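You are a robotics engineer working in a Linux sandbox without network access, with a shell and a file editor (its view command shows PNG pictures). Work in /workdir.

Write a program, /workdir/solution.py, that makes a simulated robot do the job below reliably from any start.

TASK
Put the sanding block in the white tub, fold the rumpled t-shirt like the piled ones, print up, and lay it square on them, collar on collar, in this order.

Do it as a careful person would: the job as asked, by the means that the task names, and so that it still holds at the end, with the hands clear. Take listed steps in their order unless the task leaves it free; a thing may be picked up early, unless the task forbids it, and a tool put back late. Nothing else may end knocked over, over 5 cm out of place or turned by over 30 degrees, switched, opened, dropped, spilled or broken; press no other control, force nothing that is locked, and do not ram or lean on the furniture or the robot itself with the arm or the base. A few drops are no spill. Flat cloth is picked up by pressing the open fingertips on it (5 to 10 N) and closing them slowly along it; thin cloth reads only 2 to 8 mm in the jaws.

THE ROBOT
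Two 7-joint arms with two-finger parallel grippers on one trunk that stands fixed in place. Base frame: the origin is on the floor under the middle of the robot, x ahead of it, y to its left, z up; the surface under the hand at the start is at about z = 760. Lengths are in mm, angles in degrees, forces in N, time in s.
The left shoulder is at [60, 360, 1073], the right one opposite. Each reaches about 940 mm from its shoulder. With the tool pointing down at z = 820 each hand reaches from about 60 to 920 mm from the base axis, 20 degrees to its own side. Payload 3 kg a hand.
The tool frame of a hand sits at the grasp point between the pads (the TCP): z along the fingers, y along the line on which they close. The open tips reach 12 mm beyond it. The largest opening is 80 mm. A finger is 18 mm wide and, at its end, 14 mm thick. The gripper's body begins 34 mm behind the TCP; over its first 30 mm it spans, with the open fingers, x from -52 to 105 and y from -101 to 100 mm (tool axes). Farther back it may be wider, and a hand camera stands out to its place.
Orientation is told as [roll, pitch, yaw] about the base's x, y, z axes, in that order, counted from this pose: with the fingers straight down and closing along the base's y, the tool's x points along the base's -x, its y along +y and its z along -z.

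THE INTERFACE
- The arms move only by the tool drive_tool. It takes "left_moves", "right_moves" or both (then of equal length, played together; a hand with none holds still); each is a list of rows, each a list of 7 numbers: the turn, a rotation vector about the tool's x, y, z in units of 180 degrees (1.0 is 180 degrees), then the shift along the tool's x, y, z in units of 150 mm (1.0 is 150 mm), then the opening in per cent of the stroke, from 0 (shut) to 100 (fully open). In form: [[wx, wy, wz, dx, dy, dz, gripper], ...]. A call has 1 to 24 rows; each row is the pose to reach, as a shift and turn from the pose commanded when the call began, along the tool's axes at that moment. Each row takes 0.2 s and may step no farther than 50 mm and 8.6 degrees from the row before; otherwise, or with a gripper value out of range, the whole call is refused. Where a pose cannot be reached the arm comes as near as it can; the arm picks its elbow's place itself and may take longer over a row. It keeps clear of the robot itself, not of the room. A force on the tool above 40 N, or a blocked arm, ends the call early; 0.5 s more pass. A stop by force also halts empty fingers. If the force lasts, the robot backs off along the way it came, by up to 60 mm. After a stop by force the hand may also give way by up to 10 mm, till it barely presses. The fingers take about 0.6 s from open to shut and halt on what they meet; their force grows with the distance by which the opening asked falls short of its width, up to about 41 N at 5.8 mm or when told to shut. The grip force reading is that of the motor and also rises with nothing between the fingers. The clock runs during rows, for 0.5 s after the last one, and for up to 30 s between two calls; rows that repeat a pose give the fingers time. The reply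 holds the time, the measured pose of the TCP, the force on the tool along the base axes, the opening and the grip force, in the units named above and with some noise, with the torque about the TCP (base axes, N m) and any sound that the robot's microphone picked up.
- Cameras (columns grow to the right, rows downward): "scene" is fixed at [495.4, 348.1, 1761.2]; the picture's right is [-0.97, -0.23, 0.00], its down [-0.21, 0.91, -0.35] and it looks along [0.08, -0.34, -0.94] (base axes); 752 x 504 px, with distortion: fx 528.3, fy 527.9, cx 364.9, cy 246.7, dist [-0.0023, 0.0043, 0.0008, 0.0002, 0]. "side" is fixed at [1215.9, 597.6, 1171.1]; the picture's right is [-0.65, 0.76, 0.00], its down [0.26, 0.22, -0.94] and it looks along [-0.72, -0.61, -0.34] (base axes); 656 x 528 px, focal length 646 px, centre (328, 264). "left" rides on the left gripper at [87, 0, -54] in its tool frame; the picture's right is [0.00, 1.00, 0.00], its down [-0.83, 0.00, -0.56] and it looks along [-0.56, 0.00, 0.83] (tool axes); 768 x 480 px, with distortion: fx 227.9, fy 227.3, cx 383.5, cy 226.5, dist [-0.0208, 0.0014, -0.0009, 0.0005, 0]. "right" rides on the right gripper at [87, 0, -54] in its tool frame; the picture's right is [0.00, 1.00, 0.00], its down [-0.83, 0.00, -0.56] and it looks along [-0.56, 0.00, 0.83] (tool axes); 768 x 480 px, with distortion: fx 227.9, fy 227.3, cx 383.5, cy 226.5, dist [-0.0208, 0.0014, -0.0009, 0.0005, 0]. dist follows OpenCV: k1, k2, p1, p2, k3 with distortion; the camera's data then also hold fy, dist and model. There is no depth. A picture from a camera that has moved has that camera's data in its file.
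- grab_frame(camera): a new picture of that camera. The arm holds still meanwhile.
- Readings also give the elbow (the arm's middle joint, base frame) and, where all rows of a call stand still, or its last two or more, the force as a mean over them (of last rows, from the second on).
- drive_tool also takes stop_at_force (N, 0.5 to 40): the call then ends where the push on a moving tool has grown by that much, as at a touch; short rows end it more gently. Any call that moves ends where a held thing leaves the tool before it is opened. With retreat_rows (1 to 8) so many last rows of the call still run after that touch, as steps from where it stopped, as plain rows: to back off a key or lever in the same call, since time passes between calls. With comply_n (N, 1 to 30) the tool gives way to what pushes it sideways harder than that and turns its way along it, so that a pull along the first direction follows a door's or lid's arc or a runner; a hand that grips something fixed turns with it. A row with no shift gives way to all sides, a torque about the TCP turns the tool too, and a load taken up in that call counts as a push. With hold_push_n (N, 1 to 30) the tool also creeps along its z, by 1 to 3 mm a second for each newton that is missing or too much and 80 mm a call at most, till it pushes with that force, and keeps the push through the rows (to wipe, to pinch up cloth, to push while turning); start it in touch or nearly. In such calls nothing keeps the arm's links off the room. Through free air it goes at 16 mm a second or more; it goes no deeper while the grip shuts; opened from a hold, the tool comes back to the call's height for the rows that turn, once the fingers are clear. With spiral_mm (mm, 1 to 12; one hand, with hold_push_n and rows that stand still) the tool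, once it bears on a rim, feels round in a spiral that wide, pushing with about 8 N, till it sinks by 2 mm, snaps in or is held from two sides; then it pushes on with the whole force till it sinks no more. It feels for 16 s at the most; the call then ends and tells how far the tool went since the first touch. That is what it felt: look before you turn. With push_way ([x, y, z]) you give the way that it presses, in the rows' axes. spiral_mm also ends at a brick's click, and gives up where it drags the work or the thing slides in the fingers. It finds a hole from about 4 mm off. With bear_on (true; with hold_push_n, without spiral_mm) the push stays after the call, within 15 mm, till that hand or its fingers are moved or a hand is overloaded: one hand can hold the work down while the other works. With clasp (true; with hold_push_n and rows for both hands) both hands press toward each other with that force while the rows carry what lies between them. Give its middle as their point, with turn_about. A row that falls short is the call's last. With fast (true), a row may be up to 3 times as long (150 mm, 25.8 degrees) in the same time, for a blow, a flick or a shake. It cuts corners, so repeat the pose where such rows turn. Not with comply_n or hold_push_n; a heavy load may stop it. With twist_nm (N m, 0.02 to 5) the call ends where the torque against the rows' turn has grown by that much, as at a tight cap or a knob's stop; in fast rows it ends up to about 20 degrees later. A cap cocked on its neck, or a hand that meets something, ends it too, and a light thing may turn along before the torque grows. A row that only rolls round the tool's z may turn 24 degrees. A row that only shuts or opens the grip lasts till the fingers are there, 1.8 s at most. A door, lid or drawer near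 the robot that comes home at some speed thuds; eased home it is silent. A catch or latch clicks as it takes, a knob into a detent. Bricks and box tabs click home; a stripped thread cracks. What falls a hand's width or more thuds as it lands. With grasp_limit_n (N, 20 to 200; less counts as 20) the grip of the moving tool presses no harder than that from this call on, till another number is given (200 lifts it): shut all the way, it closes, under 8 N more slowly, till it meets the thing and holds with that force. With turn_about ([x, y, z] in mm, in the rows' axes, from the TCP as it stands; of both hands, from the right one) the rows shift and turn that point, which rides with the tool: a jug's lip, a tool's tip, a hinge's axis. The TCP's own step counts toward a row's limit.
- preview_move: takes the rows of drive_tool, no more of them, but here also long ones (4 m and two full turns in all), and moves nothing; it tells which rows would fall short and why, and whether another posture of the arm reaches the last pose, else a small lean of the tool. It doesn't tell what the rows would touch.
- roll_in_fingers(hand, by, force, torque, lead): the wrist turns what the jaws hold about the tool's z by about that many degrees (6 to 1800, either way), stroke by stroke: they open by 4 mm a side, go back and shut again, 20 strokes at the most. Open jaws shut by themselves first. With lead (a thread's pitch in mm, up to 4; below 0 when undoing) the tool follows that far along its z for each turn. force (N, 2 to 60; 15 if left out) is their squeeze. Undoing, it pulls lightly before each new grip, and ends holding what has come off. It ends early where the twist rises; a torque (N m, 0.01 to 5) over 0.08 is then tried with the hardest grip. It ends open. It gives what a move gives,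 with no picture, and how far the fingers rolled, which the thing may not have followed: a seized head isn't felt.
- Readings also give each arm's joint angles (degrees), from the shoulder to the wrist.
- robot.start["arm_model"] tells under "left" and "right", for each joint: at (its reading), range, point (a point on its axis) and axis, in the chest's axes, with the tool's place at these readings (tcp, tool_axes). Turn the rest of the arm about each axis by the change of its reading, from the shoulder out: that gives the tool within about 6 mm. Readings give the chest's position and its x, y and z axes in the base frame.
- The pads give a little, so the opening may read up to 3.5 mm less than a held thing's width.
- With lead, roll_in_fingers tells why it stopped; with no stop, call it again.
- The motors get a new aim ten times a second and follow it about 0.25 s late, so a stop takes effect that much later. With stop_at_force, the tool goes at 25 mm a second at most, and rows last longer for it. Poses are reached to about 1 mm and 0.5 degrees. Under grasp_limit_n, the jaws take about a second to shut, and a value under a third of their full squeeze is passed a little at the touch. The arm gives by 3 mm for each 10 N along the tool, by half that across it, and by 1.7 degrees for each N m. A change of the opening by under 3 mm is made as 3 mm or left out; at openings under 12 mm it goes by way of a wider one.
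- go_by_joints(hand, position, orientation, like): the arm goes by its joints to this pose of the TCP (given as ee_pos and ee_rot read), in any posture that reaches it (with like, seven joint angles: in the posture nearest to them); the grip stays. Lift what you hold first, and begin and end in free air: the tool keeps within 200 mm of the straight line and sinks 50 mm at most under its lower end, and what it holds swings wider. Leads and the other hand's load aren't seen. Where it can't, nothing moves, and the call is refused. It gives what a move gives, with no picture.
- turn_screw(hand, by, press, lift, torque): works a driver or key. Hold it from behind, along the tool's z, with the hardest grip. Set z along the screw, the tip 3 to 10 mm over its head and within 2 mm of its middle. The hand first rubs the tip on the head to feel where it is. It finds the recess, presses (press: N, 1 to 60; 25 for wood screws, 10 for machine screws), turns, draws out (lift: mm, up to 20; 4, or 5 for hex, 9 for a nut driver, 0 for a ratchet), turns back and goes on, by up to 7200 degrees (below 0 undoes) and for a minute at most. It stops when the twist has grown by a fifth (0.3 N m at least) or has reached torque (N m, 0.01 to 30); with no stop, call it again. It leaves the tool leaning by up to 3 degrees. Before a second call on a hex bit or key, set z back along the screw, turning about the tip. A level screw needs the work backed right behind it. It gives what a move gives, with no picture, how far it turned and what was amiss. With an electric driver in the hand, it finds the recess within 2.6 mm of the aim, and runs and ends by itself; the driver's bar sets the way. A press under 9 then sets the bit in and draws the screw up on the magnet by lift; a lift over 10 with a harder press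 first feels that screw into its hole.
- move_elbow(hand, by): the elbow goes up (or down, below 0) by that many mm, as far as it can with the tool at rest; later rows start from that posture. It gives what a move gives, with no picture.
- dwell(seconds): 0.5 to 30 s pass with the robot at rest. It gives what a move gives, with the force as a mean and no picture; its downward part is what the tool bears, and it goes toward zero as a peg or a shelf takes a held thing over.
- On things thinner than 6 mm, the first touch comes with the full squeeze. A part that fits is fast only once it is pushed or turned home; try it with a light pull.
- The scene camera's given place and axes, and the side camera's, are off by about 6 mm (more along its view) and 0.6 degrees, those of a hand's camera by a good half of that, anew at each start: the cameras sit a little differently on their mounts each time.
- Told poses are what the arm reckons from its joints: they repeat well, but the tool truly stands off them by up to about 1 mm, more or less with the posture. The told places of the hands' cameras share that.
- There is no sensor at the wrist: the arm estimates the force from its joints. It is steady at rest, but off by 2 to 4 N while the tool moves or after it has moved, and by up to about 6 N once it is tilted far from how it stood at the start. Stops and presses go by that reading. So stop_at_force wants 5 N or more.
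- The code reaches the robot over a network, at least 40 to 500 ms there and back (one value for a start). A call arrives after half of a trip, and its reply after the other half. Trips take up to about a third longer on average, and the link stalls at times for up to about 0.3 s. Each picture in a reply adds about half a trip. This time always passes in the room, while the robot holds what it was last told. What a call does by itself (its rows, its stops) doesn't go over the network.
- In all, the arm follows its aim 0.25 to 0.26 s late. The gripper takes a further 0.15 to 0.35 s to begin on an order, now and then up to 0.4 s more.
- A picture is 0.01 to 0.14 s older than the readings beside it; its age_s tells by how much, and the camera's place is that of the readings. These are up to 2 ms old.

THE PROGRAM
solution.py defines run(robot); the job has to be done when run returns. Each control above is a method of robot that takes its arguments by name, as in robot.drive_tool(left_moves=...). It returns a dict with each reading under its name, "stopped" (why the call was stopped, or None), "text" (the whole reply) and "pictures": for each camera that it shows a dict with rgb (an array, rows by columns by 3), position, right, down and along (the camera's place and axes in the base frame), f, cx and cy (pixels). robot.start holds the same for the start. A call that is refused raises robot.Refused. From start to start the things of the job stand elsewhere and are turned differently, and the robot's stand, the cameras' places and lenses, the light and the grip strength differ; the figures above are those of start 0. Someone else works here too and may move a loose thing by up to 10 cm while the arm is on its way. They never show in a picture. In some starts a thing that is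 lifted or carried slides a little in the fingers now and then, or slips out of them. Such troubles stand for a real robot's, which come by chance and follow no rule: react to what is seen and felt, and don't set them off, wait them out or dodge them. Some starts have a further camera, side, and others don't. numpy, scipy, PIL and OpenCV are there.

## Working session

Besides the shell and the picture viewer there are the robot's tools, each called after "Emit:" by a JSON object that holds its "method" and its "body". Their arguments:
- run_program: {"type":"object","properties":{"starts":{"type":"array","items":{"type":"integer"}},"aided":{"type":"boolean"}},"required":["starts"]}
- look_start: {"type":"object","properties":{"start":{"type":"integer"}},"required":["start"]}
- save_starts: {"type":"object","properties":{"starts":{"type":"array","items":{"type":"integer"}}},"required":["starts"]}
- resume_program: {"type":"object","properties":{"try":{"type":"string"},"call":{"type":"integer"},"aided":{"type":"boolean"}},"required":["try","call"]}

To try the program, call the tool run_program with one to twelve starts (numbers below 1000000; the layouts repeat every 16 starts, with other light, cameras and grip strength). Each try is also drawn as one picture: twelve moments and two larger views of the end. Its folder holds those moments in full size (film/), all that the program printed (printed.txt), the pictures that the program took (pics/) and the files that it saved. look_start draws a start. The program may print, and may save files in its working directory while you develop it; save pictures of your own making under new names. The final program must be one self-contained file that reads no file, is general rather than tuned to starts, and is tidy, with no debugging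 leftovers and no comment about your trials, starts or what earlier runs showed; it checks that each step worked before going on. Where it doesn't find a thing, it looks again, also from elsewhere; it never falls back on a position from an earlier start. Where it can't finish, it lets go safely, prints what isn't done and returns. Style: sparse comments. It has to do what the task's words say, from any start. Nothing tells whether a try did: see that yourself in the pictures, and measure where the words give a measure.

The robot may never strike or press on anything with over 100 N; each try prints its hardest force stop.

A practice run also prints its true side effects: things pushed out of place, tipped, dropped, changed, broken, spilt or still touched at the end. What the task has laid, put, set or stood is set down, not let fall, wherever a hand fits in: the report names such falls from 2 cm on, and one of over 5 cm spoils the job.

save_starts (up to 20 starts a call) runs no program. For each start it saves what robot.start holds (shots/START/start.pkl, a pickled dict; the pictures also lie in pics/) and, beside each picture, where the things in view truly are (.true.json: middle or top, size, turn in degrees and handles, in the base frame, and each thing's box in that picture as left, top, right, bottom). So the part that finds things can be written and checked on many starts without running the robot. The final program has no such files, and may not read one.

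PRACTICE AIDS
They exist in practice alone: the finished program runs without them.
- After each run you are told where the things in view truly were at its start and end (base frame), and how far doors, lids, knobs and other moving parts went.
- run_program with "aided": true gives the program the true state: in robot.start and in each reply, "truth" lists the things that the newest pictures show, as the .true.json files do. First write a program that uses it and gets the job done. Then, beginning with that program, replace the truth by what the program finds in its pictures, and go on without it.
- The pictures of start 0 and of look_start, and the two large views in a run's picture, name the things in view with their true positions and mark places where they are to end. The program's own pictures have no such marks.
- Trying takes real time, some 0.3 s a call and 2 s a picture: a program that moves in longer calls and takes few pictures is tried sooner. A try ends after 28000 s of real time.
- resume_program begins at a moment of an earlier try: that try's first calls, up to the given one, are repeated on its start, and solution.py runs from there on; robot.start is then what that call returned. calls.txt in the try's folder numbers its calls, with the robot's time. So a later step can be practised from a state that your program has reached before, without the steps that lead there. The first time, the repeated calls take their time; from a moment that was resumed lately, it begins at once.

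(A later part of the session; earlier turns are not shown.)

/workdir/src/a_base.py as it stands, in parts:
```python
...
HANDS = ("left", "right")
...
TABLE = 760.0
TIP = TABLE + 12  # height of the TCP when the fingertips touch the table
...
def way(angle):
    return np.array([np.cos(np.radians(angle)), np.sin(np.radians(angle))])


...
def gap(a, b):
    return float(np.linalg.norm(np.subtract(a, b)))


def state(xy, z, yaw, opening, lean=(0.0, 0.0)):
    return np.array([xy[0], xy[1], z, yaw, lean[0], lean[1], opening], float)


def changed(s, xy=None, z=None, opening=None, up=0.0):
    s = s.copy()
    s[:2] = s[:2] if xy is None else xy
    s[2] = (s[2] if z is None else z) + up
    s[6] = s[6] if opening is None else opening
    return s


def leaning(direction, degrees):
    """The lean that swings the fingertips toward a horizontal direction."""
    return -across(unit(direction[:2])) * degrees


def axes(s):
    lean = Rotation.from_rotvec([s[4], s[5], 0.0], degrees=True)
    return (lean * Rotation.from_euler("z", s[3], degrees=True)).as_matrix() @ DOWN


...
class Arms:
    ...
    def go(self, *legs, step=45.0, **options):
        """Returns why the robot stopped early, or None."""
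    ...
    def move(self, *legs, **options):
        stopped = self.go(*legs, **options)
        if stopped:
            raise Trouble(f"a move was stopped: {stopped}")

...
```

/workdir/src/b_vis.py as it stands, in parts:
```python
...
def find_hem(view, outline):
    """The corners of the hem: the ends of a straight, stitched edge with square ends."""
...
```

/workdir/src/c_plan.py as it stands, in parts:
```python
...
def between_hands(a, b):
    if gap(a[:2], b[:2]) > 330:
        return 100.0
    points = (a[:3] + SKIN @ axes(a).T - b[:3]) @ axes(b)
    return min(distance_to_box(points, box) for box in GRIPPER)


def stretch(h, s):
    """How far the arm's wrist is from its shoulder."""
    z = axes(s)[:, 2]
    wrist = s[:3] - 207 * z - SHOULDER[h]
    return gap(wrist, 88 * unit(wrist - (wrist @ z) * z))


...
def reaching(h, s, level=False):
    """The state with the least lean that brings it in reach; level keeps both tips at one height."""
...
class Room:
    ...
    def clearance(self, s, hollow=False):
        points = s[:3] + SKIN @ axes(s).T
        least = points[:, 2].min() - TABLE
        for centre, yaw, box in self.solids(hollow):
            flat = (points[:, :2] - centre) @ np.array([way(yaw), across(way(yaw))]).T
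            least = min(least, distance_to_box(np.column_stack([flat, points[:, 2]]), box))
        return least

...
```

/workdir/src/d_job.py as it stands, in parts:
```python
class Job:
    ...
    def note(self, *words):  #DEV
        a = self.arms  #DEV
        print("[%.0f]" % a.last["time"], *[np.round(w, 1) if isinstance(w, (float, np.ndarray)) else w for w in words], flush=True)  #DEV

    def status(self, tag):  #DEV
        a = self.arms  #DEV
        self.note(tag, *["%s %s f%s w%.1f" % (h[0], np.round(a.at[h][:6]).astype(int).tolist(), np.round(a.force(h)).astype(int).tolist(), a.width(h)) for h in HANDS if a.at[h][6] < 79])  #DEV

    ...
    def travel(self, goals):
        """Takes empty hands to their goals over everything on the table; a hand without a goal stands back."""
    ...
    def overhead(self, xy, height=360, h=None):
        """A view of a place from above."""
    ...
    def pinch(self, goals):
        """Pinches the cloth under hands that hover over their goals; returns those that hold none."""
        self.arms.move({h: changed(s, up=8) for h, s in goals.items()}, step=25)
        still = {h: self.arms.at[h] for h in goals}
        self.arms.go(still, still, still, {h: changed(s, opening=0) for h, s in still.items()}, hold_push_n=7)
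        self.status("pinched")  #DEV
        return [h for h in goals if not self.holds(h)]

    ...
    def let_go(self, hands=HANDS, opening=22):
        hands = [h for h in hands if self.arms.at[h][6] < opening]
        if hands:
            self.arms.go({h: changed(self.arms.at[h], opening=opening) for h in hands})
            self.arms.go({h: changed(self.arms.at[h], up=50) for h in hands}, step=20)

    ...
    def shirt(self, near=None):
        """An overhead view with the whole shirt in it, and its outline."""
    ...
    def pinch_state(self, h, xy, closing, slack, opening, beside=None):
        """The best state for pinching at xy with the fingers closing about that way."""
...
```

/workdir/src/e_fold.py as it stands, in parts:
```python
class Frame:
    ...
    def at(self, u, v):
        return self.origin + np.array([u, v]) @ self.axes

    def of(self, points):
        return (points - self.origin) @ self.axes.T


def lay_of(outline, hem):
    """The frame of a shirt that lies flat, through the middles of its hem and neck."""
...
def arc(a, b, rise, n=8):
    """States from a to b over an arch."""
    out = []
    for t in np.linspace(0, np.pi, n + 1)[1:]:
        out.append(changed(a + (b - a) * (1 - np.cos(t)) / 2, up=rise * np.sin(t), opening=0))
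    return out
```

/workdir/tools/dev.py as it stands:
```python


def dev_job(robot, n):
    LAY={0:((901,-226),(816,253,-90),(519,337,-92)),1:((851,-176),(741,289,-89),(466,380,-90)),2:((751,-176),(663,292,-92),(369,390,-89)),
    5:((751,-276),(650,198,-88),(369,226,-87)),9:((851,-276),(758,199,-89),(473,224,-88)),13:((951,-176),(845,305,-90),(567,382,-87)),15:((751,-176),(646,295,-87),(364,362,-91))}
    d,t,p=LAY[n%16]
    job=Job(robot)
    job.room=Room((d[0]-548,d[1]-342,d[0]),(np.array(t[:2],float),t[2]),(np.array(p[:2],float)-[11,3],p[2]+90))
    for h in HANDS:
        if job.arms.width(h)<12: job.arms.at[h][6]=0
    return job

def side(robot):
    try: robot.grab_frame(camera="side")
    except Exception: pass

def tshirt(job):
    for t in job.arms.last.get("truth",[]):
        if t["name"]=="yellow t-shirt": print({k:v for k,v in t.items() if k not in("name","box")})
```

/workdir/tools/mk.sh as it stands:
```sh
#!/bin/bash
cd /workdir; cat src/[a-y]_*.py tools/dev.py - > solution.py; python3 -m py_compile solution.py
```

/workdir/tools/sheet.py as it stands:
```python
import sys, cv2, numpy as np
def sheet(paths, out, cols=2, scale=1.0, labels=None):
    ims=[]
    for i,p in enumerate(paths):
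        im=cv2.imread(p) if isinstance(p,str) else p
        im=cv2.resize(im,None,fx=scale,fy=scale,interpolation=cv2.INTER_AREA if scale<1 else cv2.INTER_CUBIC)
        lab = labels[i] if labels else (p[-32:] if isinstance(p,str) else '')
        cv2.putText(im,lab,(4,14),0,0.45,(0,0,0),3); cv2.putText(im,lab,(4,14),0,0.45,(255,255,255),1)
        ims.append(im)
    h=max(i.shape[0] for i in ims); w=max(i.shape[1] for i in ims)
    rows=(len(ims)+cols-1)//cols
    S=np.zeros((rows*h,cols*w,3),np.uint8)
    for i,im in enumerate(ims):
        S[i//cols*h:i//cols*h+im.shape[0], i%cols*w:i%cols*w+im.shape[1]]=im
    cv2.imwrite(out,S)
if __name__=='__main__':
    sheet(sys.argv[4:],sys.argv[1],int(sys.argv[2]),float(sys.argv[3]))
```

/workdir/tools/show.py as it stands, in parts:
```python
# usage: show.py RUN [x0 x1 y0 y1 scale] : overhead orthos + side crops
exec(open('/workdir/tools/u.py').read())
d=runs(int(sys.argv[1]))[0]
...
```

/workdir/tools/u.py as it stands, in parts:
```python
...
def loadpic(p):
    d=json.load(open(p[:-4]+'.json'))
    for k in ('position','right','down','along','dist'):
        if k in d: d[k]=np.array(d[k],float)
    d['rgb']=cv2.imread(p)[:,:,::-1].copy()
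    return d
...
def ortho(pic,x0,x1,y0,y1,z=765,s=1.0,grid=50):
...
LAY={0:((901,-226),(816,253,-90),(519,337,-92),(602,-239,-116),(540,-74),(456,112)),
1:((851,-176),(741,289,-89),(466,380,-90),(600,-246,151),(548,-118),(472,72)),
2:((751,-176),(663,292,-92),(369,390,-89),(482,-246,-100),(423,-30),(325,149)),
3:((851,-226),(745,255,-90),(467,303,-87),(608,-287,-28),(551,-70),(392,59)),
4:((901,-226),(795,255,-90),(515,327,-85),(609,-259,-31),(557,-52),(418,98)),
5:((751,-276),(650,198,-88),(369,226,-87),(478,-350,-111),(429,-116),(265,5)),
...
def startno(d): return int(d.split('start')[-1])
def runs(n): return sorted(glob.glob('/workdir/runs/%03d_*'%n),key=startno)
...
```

View /workdir/view/a.png

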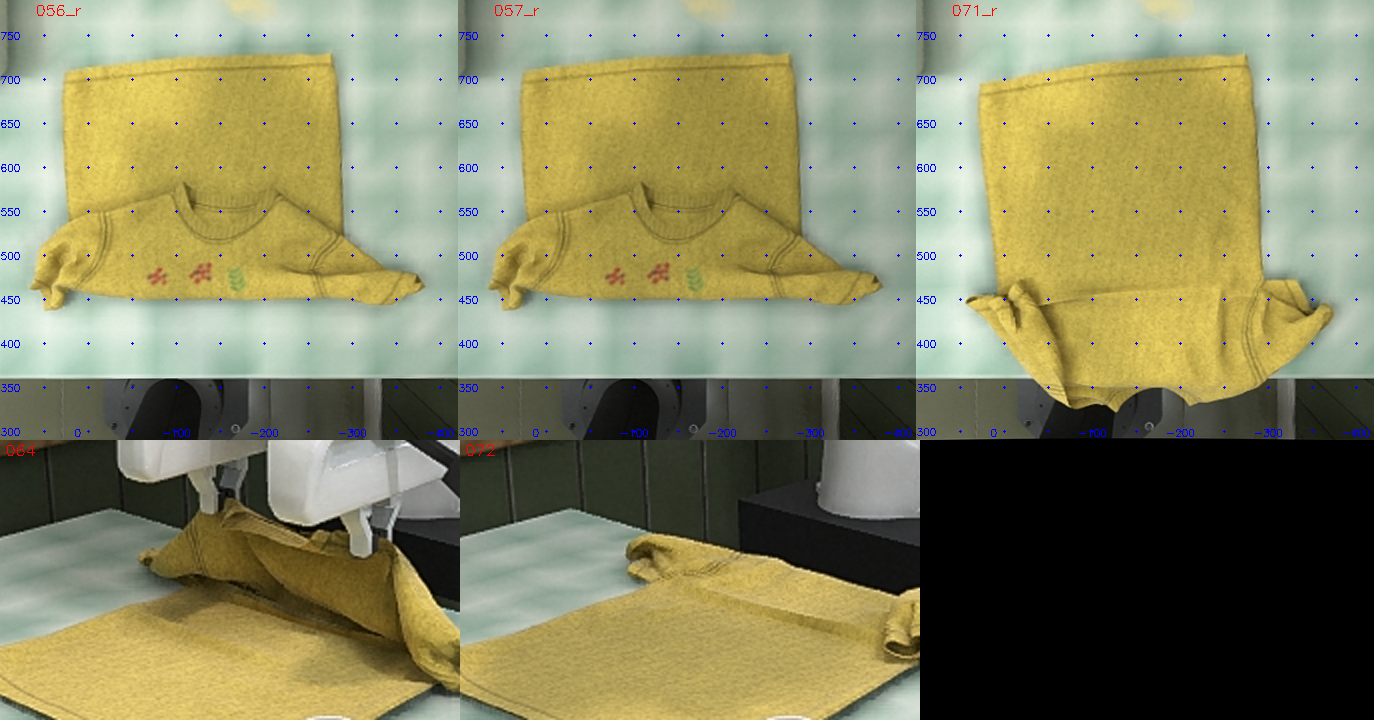

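```bash
cd /workdir; tail -3 runs/021_start0/calls.txt; tools/mk.sh <<'E'

def run(robot):
    job = dev_job(robot, 0)
    arms = job.arms
    goals = {"left": state((757, -133), TIP, -55, 36, leaning(way(-55), 20)), "right": state((757, -246), TIP, 110, 36, leaning(way(110), 4))}
    job.note(between_hands(*goals.values()), stretch("left", goals["left"]), job.room.clearance(goals["left"]))
    job.travel({h: changed(s, up=60) for h, s in goals.items()})
    job.pinch(goals)
    ends = {"left": state((385, -129), TABLE + 40, -70, 0, leaning((0, -1), 10)), "right": state((385, -251), TABLE + 40, 100, 0, leaning((0, 1), 6))}
    arcs = {h: arc(arms.at[h], ends[h], 170, 12) for h in HANDS}
    legs = [{h: arcs[h][k] for h in arcs} for k in range(12)]
    job.note([round(between_hands(*l.values())) for l in legs])
    arms.move(*legs[:6], step=25)
    side(robot)
    arms.move(*legs[6:], step=25)
    side(robot)
    arms.move({h: changed(e, opening=22) for h, e in ends.items()})
    arms.move({h: changed(e, xy=e[:2] - [20, 0], opening=22, up=5) for h, e in ends.items()}, {h: changed(e, xy=e[:2] - [30, 0], opening=22, up=50) for h, e in ends.items()}, step=15)
    view, outline = job.shirt(); side(robot)
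    tshirt(job)
E
```

```text
79 174.5 s drive_tool
80 174.7 s grab_frame
81 175.2 s grab_frame
```

Emit:
{"method": "resume_program", "body": {"try": "runs/021_start0", "call": 81, "aided": true}}

```text
start 0: the program ran to its end; ended at 204 s after 12 calls; force stops 0; side effects: sanding block was dropped, not set down; sanding block was let fall 11 cm into its place; picture: runs/025_start0/film.png
truly, at the start (base frame, mm): sanding block middle [602.0, -239.0, 774.0], turned -116.0 degrees; shirt tub top [816.0, 253.0, 764.0], turned -90.0 degrees; yellow t-shirt middle [502.0, 30.0, 792.0], its own corners (two of the hem, then the upper outer ends) [[423.0, 34.0, 761.0], [496.0, 34.0, 761.0], [540.0, -74.0, 761.0], [456.0, 112.0, 761.0]], the middle of its top edge [583.0, -2.0, 765.0], 20% lying open; folded yellow t-shirt middle [519.0, 337.0, 800.0], turned -92.0 degrees; folded yellow t-shirt middle [518.0, 326.0, 779.0], turned -94.0 degrees; shirt pile board middle [518.0, 332.0, 764.0], turned -93.0 degrees; drying box door middle [901.0, -226.0, 887.0], turned to 0.0 degrees (shut 0.0, open 110.0); drying box plug middle [820.0, -598.0, 920.0], turned 180.0 degrees; drying box knob middle [894.0, -404.0, 840.0], turned to -35.0 degrees (shut -35.0, open 35.0); white tub middle [816.0, 253.0, 800.0], turned -90.0 degrees; paint cup middle [820.0, 450.0, 790.0], turned -90.0 degrees; drying box cord middle [871.0, -540.0, 791.0]
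truly, at the end (base frame, mm): sanding block middle [857.0, 218.0, 778.0], turned -180.0 degrees; shirt tub top [816.0, 253.0, 764.0], turned -90.0 degrees; yellow t-shirt middle [446.0, -182.0, 776.0], its own corners (two of the hem, then the upper outer ends) [[326.0, -149.0, 725.0], [323.0, -220.0, 741.0], [441.0, -221.0, 781.0], [475.0, -191.0, 783.0]], the middle of its top edge [360.0, -191.0, 762.0], 24% lying open; folded yellow t-shirt middle [519.0, 337.0, 800.0], turned -92.0 degrees; folded yellow t-shirt middle [518.0, 326.0, 779.0], turned -94.0 degrees; drying box door middle [901.0, -226.0, 887.0], turned to 0.0 degrees (shut 0.0, open 110.0); shirt pile board middle [518.0, 332.0, 764.0], turned -93.0 degrees
truly, parts that move: drying box door turns from 0 (shut) to 110 (open) degrees: 0 at the start, 0 to 0 on the way, 0 at the end; drying box knob turns from -35 (shut) to 35 (open) degrees: -35 at the start, -35 to -35 on the way, -35 at the end; press plate slides from 0 (shut) to 14 (open) mm: -0 at the start, -0 to -0 on the way, -0 at the end; press ram slides from 0 (shut) to 36 (open) mm: 0 at the start, 0 to 0 on the way, 0 at the end
[175] 11.9 716.7 4.3
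[188] pinched l [759, -136, 778, -55, -17, -11] f[-2, -2, 8] w4.3 r [758, -246, 776, 110, 4, 1] f[-2, 0, 7] w3.7
[188] [9, 10, 11, 12, 13, 15, 16, 18, 19, 20, 20, 21]
{'centre': [446.0, -182.0, 776.0], 'corners': [[530.0, -260.0, 787.0], [535.0, -110.0, 779.0], [316.0, -118.0, 756.0], [328.0, -253.0, 785.0]], 'top_z': 814.0, 'own_corners': [[326.0, -149.0, 725.0], [323.0, -220.0, 741.0], [441.0, -221.0, 781.0], [475.0, -191.0, 783.0]], 'lies_open': 0.24, 'neck': [360.0, -191.0, 762.0]}
```

```bash
cd /workdir; python3 tools/show.py 25 290 790 -420 100 0.88
```

```text
(no output)
```

View /workdir/view/a.png

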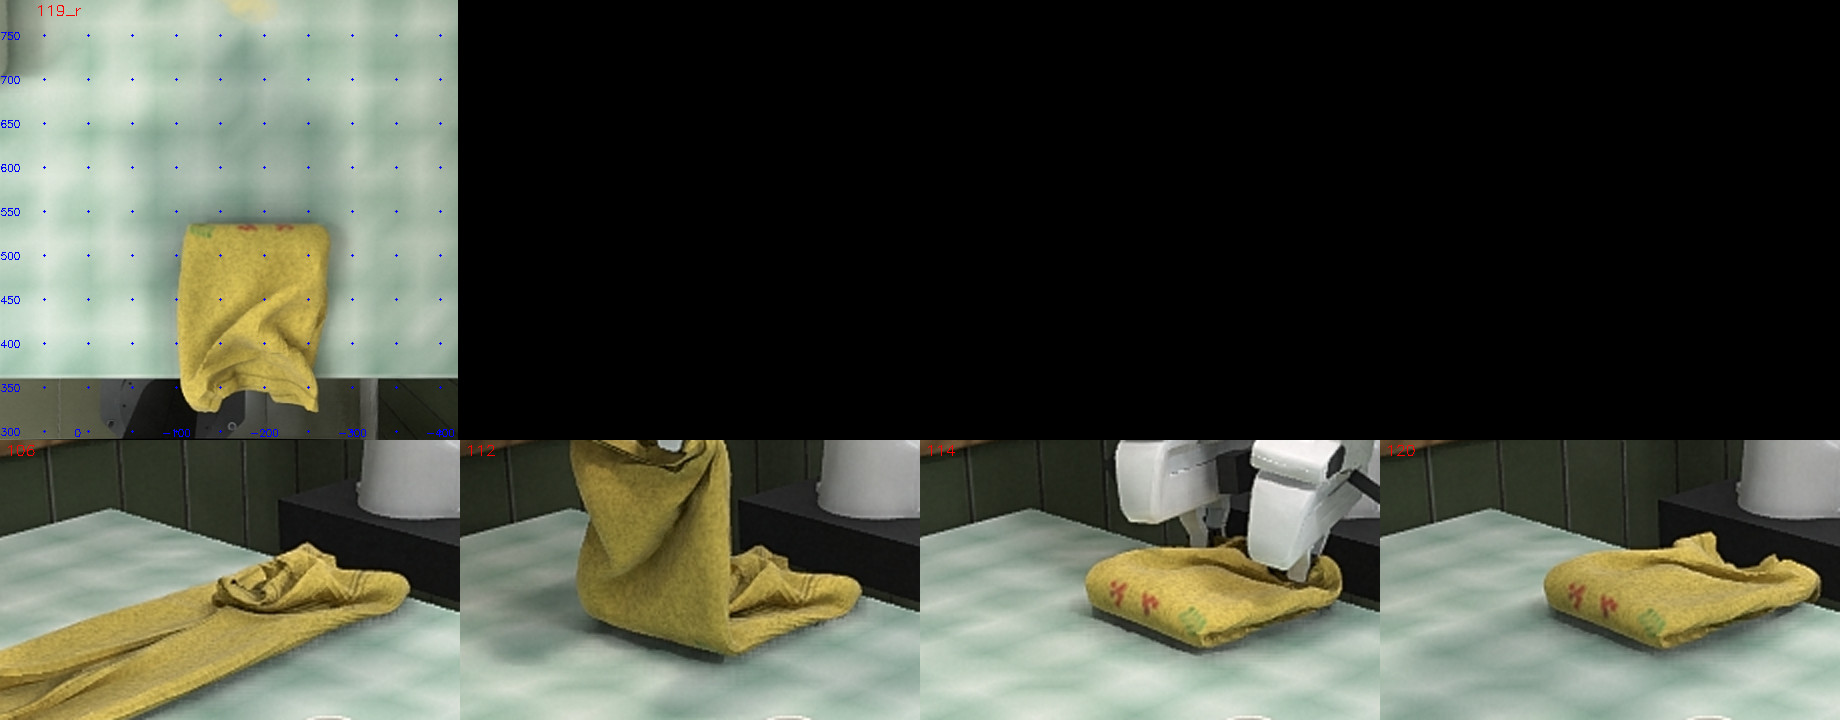

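```bash
cd /workdir; tail -1 runs/025_start0/calls.txt; tools/mk.sh <<'E'

def run(robot):
    job = dev_job(robot, 0)
    arms = job.arms
    h = "left"
    s = state((520, -189), TIP + 4, -90, 50)
    job.travel({h: changed(s, up=70)})
    job.pinch({h: s})
    side(robot)
    def at(x, y, z, lean=0): return {h: state((x, y), z, -90, 0, leaning((1, 0), lean))}
    arms.move(at(510, -189, 840), at(470, -189, 930), at(440, -189, 1010), at(440, -189, 1090), step=25)
    side(robot)
    arms.move(at(660, 333, 1090), step=30)
    arms.move(at(665, 333, 1010), step=20)
    robot.grab_frame(camera="side")
    arms.move(at(560, 333, 985), step=20)
    robot.grab_frame(camera="side")
    arms.move(at(470, 333, 920, 15), at(418, 333, 850, 25), step=20)
    robot.grab_frame(camera="side")
    job.status("laid")
    job.let_go(opening=40)
    job.overhead(job.room.pile[0], 300); side(robot)
    tshirt(job)
E
```

```text
93 203.3 s grab_frame
```

Emit:
{"method": "resume_program", "body": {"try": "runs/025_start0", "call": 93, "aided": true}}

```text
start 0: the program ran to its end; ended at 242 s after 18 calls; force stops 0; side effects: sanding block was dropped, not set down; sanding block was let fall 11 cm into its place; picture: runs/026_start0/film.png
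truly, at the start (base frame, mm): sanding block middle [602.0, -239.0, 774.0], turned -116.0 degrees; shirt tub top [816.0, 253.0, 764.0], turned -90.0 degrees; yellow t-shirt middle [502.0, 30.0, 792.0], its own corners (two of the hem, then the upper outer ends) [[423.0, 34.0, 761.0], [496.0, 34.0, 761.0], [540.0, -74.0, 761.0], [456.0, 112.0, 761.0]], the middle of its top edge [583.0, -2.0, 765.0], 20% lying open; folded yellow t-shirt middle [519.0, 337.0, 800.0], turned -92.0 degrees; folded yellow t-shirt middle [518.0, 326.0, 779.0], turned -94.0 degrees; shirt pile board middle [518.0, 332.0, 764.0], turned -93.0 degrees; drying box door middle [901.0, -226.0, 887.0], turned to 0.0 degrees (shut 0.0, open 110.0); drying box plug middle [820.0, -598.0, 920.0], turned 180.0 degrees; drying box knob middle [894.0, -404.0, 840.0], turned to -35.0 degrees (shut -35.0, open 35.0); white tub middle [816.0, 253.0, 800.0], turned -90.0 degrees; paint cup middle [820.0, 450.0, 790.0], turned -90.0 degrees; drying box cord middle [871.0, -540.0, 791.0]
truly, at the end (base frame, mm): sanding block middle [857.0, 218.0, 778.0], turned -180.0 degrees; shirt tub top [816.0, 253.0, 764.0], turned -90.0 degrees; yellow t-shirt middle [489.0, 337.0, 828.0], its own corners (two of the hem, then the upper outer ends) [[622.0, 392.0, 822.0], [606.0, 320.0, 819.0], [511.0, 296.0, 820.0], [458.0, 328.0, 821.0]], the middle of its top edge [600.0, 331.0, 826.0], 23% lying open; folded yellow t-shirt middle [519.0, 337.0, 800.0], turned -92.0 degrees; folded yellow t-shirt middle [518.0, 326.0, 779.0], turned -94.0 degrees; shirt pile board middle [518.0, 332.0, 764.0], turned -93.0 degrees; white tub middle [816.0, 253.0, 800.0], turned -90.0 degrees; paint cup middle [820.0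, 450.0, 790.0], turned -90.0 degrees
truly, parts that move: drying box door turns from 0 (shut) to 110 (open) degrees: 0 at the start, 0 to 0 on the way, 0 at the end; drying box knob turns from -35 (shut) to 35 (open) degrees: -35 at the start, -35 to -35 on the way, -35 at the end
[215] pinched l [520, -189, 785, -90, 0, 0] f[1, 1, 7] w8.1
[234] laid l [418, 333, 850, -90, 0, -25] f[2, -2, 0] w7.8
{'centre': [489.0, 337.0, 828.0], 'corners': [[605.0, 272.0, 812.0], [602.0, 430.0, 815.0], [411.0, 407.0, 845.0], [405.0, 262.0, 838.0]], 'top_z': 867.0, 'own_corners': [[622.0, 392.0, 822.0], [606.0, 320.0, 819.0], [511.0, 296.0, 820.0], [458.0, 328.0, 821.0]], 'lies_open': 0.23, 'neck': [600.0, 331.0, 826.0]}
```

```bash
cd /workdir; cat > tools/show2.py <<'E'
# usage: show2.py RUN : side crops (large) + last overhead of the pile
exec(open('/workdir/tools/u.py').read())
d=runs(int(sys.argv[1]))[0]; n=int(sys.argv[2]) if len(sys.argv)>2 else 7
px,py,_=LAY[startno(d)%16][2]
fs=[f for f in sorted(glob.glob(d+'/pics/*side.png')) if '000' not in os.path.basename(f)][-n:]
ims=[]
for f in fs:
    im=cv2.imread(f)[90:420,60:520].copy(); cv2.putText(im,os.path.basename(f)[:3],(5,15),0,.5,(0,0,255),1); ims.append(im)
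f=sorted(glob.glob(d+'/pics/*_[lr]*t.png'))[-1]
ims.append(cv2.resize(ortho(loadpic(f),px-165,px+165,py-230,py+230,835,1.0),(460,330)))
while len(ims)%4: ims.append(ims[0]*0)
cv2.imwrite('/workdir/view/a.png',np.vstack([np.hstack(ims[i:i+4]) for i in range(0,len(ims),4)]))
E
python3 tools/show2.py 26
```

```text
(no output)
```

View /workdir/view/a.png

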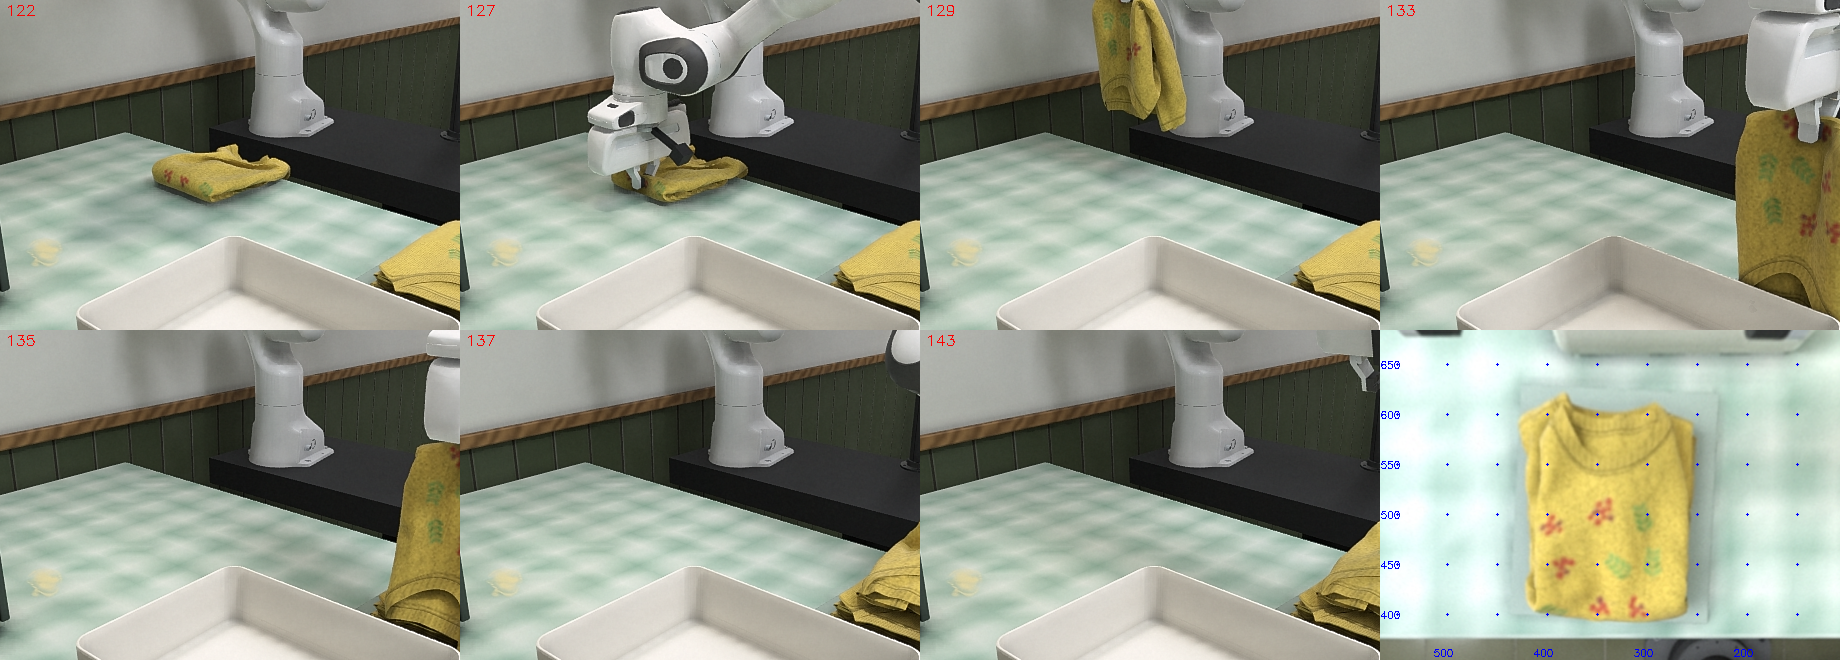

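```bash
cd /workdir; ls runs/026_start0/film; python3 - <<'E'
import cv2,numpy as np,glob
f=cv2.imread('runs/026_start0/film.png')[600:]
a=cv2.imread('runs/026_start0/pics/143_side.png')[260:480,436:656]
b=cv2.imread('runs/026_start0/pics/122_side.png')[260:480,436:656]
r=cv2.resize(np.hstack([b,a]),(1280,640),interpolation=cv2.INTER_CUBIC)
cv2.imwrite('view/a.png',np.vstack([f,r]))
E
```

```text
00_175s.png
01_188s.png
02_188s.png
03_198s.png
04_198s.png
05_209s.png
06_209s.png
07_225s.png
08_225s.png
09_237s.png
10_237s.png
11_242s.png
```

View /workdir/view/a.png

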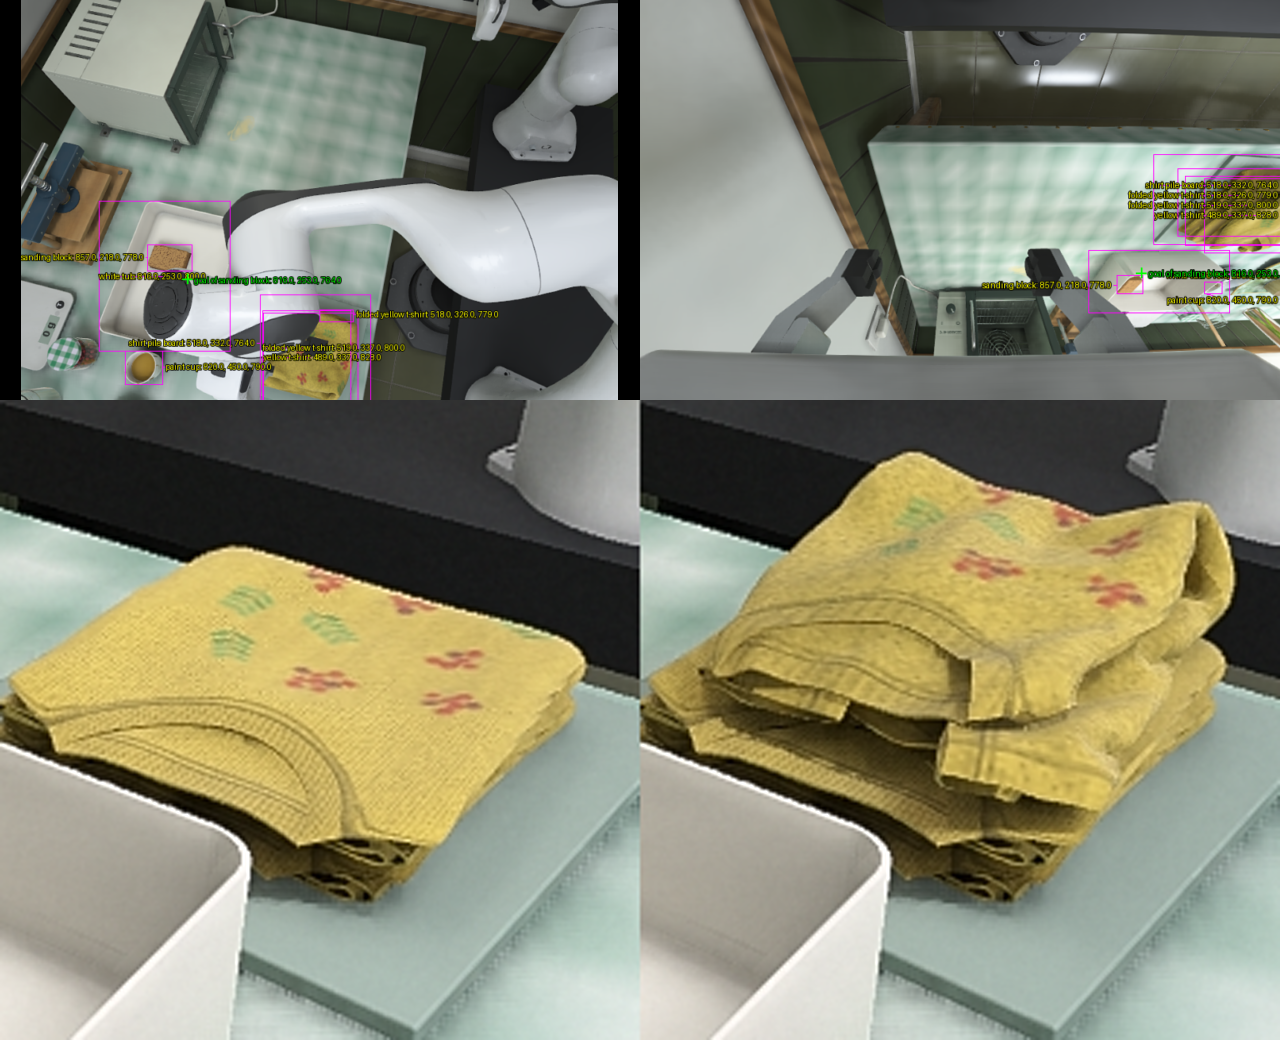

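```bash
cd /workdir; tail -1 runs/026_start0/calls.txt; tools/mk.sh <<'E'

def run(robot):
    job = dev_job(robot, 0)
    arms = job.arms
    h = "left"
    job.travel({h: state((420, 390), 910, 0, 20)})
    for x, y, o in ((418, 385, 20), (418, 280, 20), (470, 333, 70)):
        s = state((x, y), 835, 0, o)
        arms.move({h: changed(s, z=900)}, {h: changed(s, z=850)}, step=25)
        arms.go({h: changed(s, z=815)}, stop_at_force=10)
        job.status("pressed")
        arms.move({h: changed(s, z=900)}, step=25)
        side(robot)
        tshirt(job)
    job.overhead(job.room.pile[0], 300); side(robot)
E
```

```text
111 241.8 s grab_frame
```

Emit:
{"method": "resume_program", "body": {"try": "runs/026_start0", "call": 111, "aided": true}}

```text
start 0: the program ran to its end; ended at 263 s after 16 calls; force stops 0; side effects: sanding block was dropped, not set down; sanding block was let fall 11 cm into its place; picture: runs/027_start0/film.png
truly, at the start (base frame, mm): sanding block middle [602.0, -239.0, 774.0], turned -116.0 degrees; shirt tub top [816.0, 253.0, 764.0], turned -90.0 degrees; yellow t-shirt middle [502.0, 30.0, 792.0], its own corners (two of the hem, then the upper outer ends) [[423.0, 34.0, 761.0], [496.0, 34.0, 761.0], [540.0, -74.0, 761.0], [456.0, 112.0, 761.0]], the middle of its top edge [583.0, -2.0, 765.0], 20% lying open; folded yellow t-shirt middle [519.0, 337.0, 800.0], turned -92.0 degrees; folded yellow t-shirt middle [518.0, 326.0, 779.0], turned -94.0 degrees; shirt pile board middle [518.0, 332.0, 764.0], turned -93.0 degrees; drying box door middle [901.0, -226.0, 887.0], turned to 0.0 degrees (shut 0.0, open 110.0); drying box plug middle [820.0, -598.0, 920.0], turned 180.0 degrees; drying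 box knob middle [894.0, -404.0, 840.0], turned to -35.0 degrees (shut -35.0, open 35.0); white tub middle [816.0, 253.0, 800.0], turned -90.0 degrees; paint cup middle [820.0, 450.0, 790.0], turned -90.0 degrees; drying box cord middle [871.0, -540.0, 791.0]
truly, at the end (base frame, mm): sanding block middle [857.0, 218.0, 778.0], turned -180.0 degrees; shirt tub top [816.0, 253.0, 764.0], turned -90.0 degrees; yellow t-shirt middle [487.0, 338.0, 825.0], its own corners (two of the hem, then the upper outer ends) [[621.0, 394.0, 821.0], [606.0, 320.0, 820.0], [510.0, 296.0, 820.0], [456.0, 327.0, 821.0]], the middle of its top edge [594.0, 330.0, 829.0], 25% lying open; folded yellow t-shirt middle [519.0, 337.0, 800.0], turned -92.0 degrees; folded yellow t-shirt middle [518.0, 326.0, 779.0], turned -94.0 degrees; shirt pile board middle [518.0, 332.0, 764.0], turned -93.0 degrees; white tub middle [816.0, 253.0, 800.0], turned -90.0 degrees; paint cup middle [820.0, 450.0, 790.0], turned -90.0 degrees
truly, parts that move: drying box door turns from 0 (shut) to 110 (open) degrees: 0 at the start, 0 to 0 on the way, 0 at the end; drying box knob turns from -35 (shut) to 35 (open) degrees: -35 at the start, -35 to -35 on the way, -35 at the end
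[247] pressed l [419, 385, 833, 0, 0, 0] f[-1, -1, 6] w19.5
{'centre': [488.0, 338.0, 827.0], 'corners': [[605.0, 272.0, 812.0], [603.0, 431.0, 816.0], [405.0, 412.0, 821.0], [402.0, 263.0, 836.0]], 'top_z': 854.0, 'own_corners': [[621.0, 392.0, 822.0], [606.0, 320.0, 819.0], [510.0, 296.0, 820.0], [458.0, 328.0, 821.0]], 'lies_open': 0.24, 'neck': [597.0, 331.0, 827.0]}
[253] pressed l [420, 280, 832, 0, 0, 0] f[-2, 0, 7] w19.5
{'centre': [487.0, 338.0, 826.0], 'corners': [[605.0, 272.0, 812.0], [603.0, 432.0, 816.0], [404.0, 411.0, 821.0], [394.0, 264.0, 821.0]], 'top_z': 852.0, 'own_corners': [[621.0, 393.0, 821.0], [606.0, 320.0, 820.0], [510.0, 296.0, 820.0], [457.0, 328.0, 821.0]], 'lies_open': 0.25, 'neck': [595.0, 329.0, 828.0]}
[258] pressed l [470, 333, 835, 0, 0, 0] f[1, -1, 5] w70.4
{'centre': [487.0, 338.0, 825.0], 'corners': [[605.0, 272.0, 812.0], [603.0, 432.0, 816.0], [411.0, 419.0, 824.0], [394.0, 264.0, 820.0]], 'top_z': 850.0, 'own_corners': [[621.0, 394.0, 821.0], [606.0, 320.0, 820.0], [510.0, 296.0, 820.0], [456.0, 327.0, 821.0]], 'lies_open': 0.25, 'neck': [594.0, 330.0, 829.0]}
```

```bash
cd /workdir; cat > tools/show2.py <<'E'
# usage: show2.py RUN [n] : side crops of the pile + last overhead of the pile
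exec(open('/workdir/tools/u.py').read())
d=runs(int(sys.argv[1]))[0]; n=int(sys.argv[2]) if len(sys.argv)>2 else 7
px,py,_=LAY[startno(d)%16][2]
fs=[f for f in sorted(glob.glob(d+'/pics/*side.png')) if '000' not in os.path.basename(f)][-n:]
ims=[]
for f in fs:
    im=cv2.resize(cv2.imread(f)[280:460,426:656],None,fx=2,fy=2,interpolation=cv2.INTER_CUBIC); cv2.putText(im,os.path.basename(f)[:3],(5,15),0,.5,(0,0,255),1); ims.append(im)
f=sorted(glob.glob(d+'/pics/*_[lr]*t.png'))[-1]
ims.append(cv2.resize(ortho(loadpic(f),px-144,px+144,py-184,py+184,835,1.25),(460,360)))
while len(ims)%4: ims.append(ims[0]*0)
cv2.imwrite('/workdir/view/a.png',np.vstack([np.hstack(ims[i:i+4]) for i in range(0,len(ims),4)]))
E
python3 tools/show2.py 27 3
```

```text
(no output)
```

View /workdir/view/a.png

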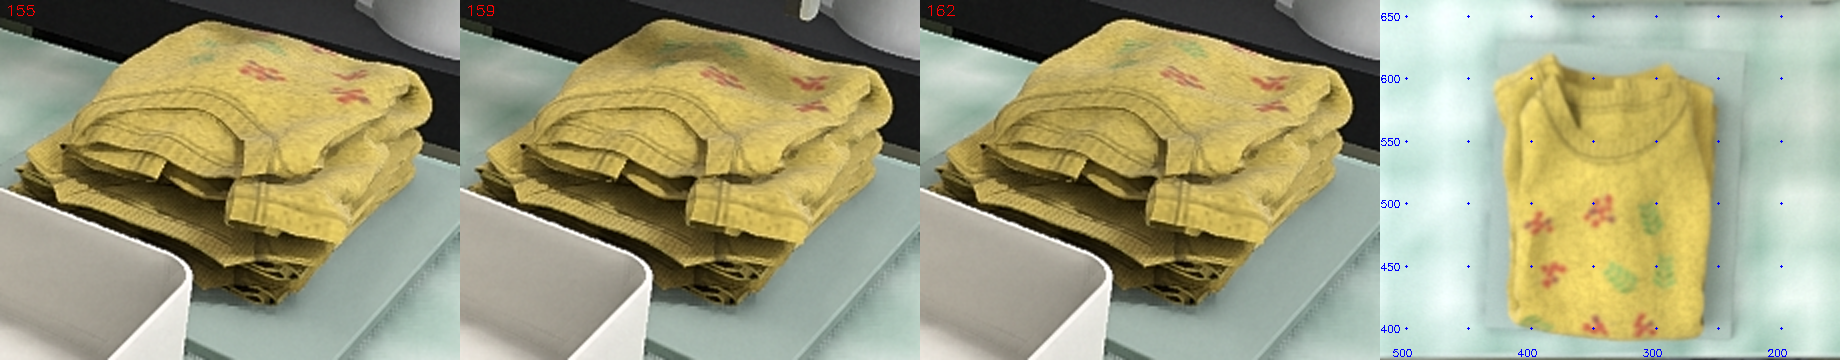

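```bash
cd /workdir; cat >> tools/dev.py <<'E'

def pat(job, h, spots, floor, yaw, opening, hop=32):
    arms = job.arms
    states = [reaching(h, state(p, floor + 12, yaw, opening)) for p in spots]
    job.travel({h: changed(states[0], up=70)})
    legs = []
    for s in states:
        legs += [{h: changed(s, up=hop)}, {h: changed(s, up=hop)}, {h: s}, {h: s}, {h: changed(s, up=hop)}]
    print("pat", arms.go(*legs, {h: changed(s, up=70)}, step=48))

def flap2(job, frame, picks, sign, rise, brush):
    arms = job.arms
    goals = {}
    for h, (u, v, opening, closing, slack, zend, line) in picks.items():
        goals[h] = job.pinch_state(h, frame.at(u, v), closing, slack, opening, dict(goals))
    job.travel({h: changed(s, up=60) for h, s in goals.items()})
    if job.pinch(goals):
        print("empty"); job.let_go(); return
    ends, arcs = {}, {}
    for h, (u, v, opening, closing, slack, zend, line) in picks.items():
        ends[h] = reaching(h, state(frame.at(u, 2 * sign * line - v), TABLE + zend, goals[h][3], 0))
        arcs[h] = arc(arms.at[h], ends[h], rise * gap(ends[h][:2], goals[h][:2]), 10)
    legs = [{h: arcs[h][k] for h in arcs} for k in range(10)]
    arms.move(*legs, step=20)
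    arms.move({h: changed(e, opening=20) for h, e in ends.items()})
    inward = -sign * frame.axes[1]
    arms.move({h: changed(e, xy=e[:2] + brush * inward, opening=20, up=5) for h, e in ends.items()}, {h: changed(e, xy=e[:2] + (brush + 10) * inward, opening=20, up=50) for h, e in ends.items()}, step=15)
E
tools/mk.sh <<'E'

def run(robot):
    job = dev_job(robot, 0)
    arms = job.arms
    view, outline = job.shirt()
    hem = find_hem(view, outline)
    frame = lay_of(outline, hem)
    for hh, hs, sign in (("right", "left", -1), ("left", "right", 1)):
        uv = frame.of(outline)
        v = sign * uv[:, 1]
        edge = v[(uv[:, 0] > 10) & (uv[:, 0] < 40)].max()
        score = v + 0.55 * uv[:, 0]
        tip = uv[score > score.max() - 3].mean(0)
        job.note("sleeve", tip)
        flap2(job, frame, {hh: (25, sign * (edge - 10), 26, 90, 0, 22, 102), hs: (tip[0] - 8, tip[1] - sign * 11, 28, 90 if sign > 0 else 15, 15, 32, 108)}, sign, 0.42, 20)
        view, outline = job.shirt()
    side(robot); tshirt(job)
    pat(job, "right", [frame.at(u, 0) for u in (365, 330, 295, 260, 180, 100, 30)], TABLE + 8, 0, 56)
    view, outline = job.shirt(); side(robot); tshirt(job)
    h = "right"
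    s = state(frame.at(10, 0), TIP, 90, 36, leaning((-1, 0), 5))
    job.travel({h: changed(s, up=60)})
    job.pinch({h: s})
    e = state(frame.at(355, 0), TABLE + 42, 90, 0)
    legs = [{h: r} for r in arc(arms.at[h], e, 165, 12)]
    arms.move(*legs[:7], step=25)
    side(robot)
    arms.move(*legs[7:], step=25)
    job.let_go()
    view, outline = job.shirt(); side(robot); tshirt(job)
E
```

```text
(no output)
```

Emit:
{"method": "resume_program", "body": {"try": "runs/019_start0", "call": 56, "aided": true}}

```text
start 0: the program ran to its end; ended at 196 s after 35 calls; force stops 0; side effects: sanding block was dropped, not set down; sanding block was let fall 11 cm into its place; picture: runs/028_start0/film.png
truly, at the start (base frame, mm): sanding block middle [602.0, -239.0, 774.0], turned -116.0 degrees; shirt tub top [816.0, 253.0, 764.0], turned -90.0 degrees; yellow t-shirt middle [502.0, 30.0, 792.0], its own corners (two of the hem, then the upper outer ends) [[423.0, 34.0, 761.0], [496.0, 34.0, 761.0], [540.0, -74.0, 761.0], [456.0, 112.0, 761.0]], the middle of its top edge [583.0, -2.0, 765.0], 20% lying open; folded yellow t-shirt middle [519.0, 337.0, 800.0], turned -92.0 degrees; folded yellow t-shirt middle [518.0, 326.0, 779.0], turned -94.0 degrees; shirt pile board middle [518.0, 332.0, 764.0], turned -93.0 degrees; drying box door middle [901.0, -226.0, 887.0], turned to 0.0 degrees (shut 0.0, open 110.0); drying box plug middle [820.0, -598.0, 920.0], turned 180.0 degrees; drying box knob middle [894.0, -404.0, 840.0], turned to -35.0 degrees (shut -35.0, open 35.0); white tub middle [816.0, 253.0, 800.0], turned -90.0 degrees; paint cup middle [820.0, 450.0, 790.0], turned -90.0 degrees; drying box cord middle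 [871.0, -540.0, 791.0]
truly, at the end (base frame, mm): sanding block middle [857.0, 218.0, 778.0], turned -180.0 degrees; shirt tub top [816.0, 253.0, 764.0], turned -90.0 degrees; yellow t-shirt middle [476.0, -188.0, 775.0], its own corners (two of the hem, then the upper outer ends) [[420.0, -185.0, 813.0], [422.0, -205.0, 807.0], [408.0, -239.0, 775.0], [460.0, -156.0, 778.0]], the middle of its top edge [349.0, -187.0, 762.0], 27% lying open; folded yellow t-shirt middle [519.0, 337.0, 800.0], turned -92.0 degrees; folded yellow t-shirt middle [518.0, 326.0, 779.0], turned -94.0 degrees; drying box door middle [901.0, -226.0, 887.0], turned to 0.0 degrees (shut 0.0, open 110.0); shirt pile board middle [518.0, 332.0, 764.0], turned -93.0 degrees
truly, parts that move: drying box door turns from 0 (shut) to 110 (open) degrees: 0 at the start, 0 to 0 on the way, 0 at the end; drying box knob turns from -35 (shut) to 35 (open) degrees: -35 at the start, -35 to -35 on the way, -35 at the end; press plate slides from 0 (shut) to 14 (open) mm: -0 at the start, -0 to -0 on the way, -0 at the end; press ram slides from 0 (shut) to 36 (open) mm: 0 at the start, 0 to 0 on the way, 0 at the end
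[116] sleeve [ 363.2 -183.8]
[125] pinched l [417, -367, 777, -75, -10, -3] f[0, 1, 7] w3.1 r [745, -332, 775, 0, 0, 0] f[-3, -1, 7] w1.9
[136] sleeve [346.5 194.9]
[145] pinched l [743, -48, 775, 0, 0, -6] f[0, -1, 8] w3.7 r [428, -9, 775, 0, 0, 0] f[0, 0, 6] w4.0
{'centre': [546.0, -186.0, 768.0], 'corners': [[770.0, -279.0, 762.0], [769.0, -99.0, 762.0], [359.0, -113.0, 770.0], [355.0, -262.0, 772.0]], 'top_z': 801.0, 'own_corners': [[771.0, -138.0, 781.0], [770.0, -234.0, 776.0], [408.0, -241.0, 772.0], [465.0, -162.0, 784.0]], 'lies_open': 0.51, 'neck': [349.0, -187.0, 762.0]}
pat None
{'centre': [546.0, -185.0, 767.0], 'corners': [[770.0, -280.0, 762.0], [769.0, -98.0, 762.0], [358.0, -113.0, 770.0], [355.0, -263.0, 771.0]], 'top_z': 798.0, 'own_corners': [[768.0, -151.0, 780.0], [769.0, -234.0, 776.0], [408.0, -239.0, 775.0], [458.0, -156.0, 781.0]], 'lies_open': 0.51, 'neck': [349.0, -187.0, 762.0]}
[182] pinched r [759, -188, 774, 90, 0, 5] f[0, -1, 6] w2.2
{'centre': [476.0, -188.0, 775.0], 'corners': [[570.0, -275.0, 777.0], [569.0, -91.0, 777.0], [358.0, -113.0, 770.0], [355.0, -263.0, 771.0]], 'top_z': 813.0, 'own_corners': [[420.0, -185.0, 813.0], [422.0, -205.0, 807.0], [408.0, -239.0, 775.0], [460.0, -156.0, 778.0]], 'lies_open': 0.27, 'neck': [349.0, -187.0, 762.0]}
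```

```bash
cd /workdir; rm runs/028_start0/pics/07[45]*; python3 tools/show.py 28 300 800 -420 90 0.9
```

```text
(no output)
```

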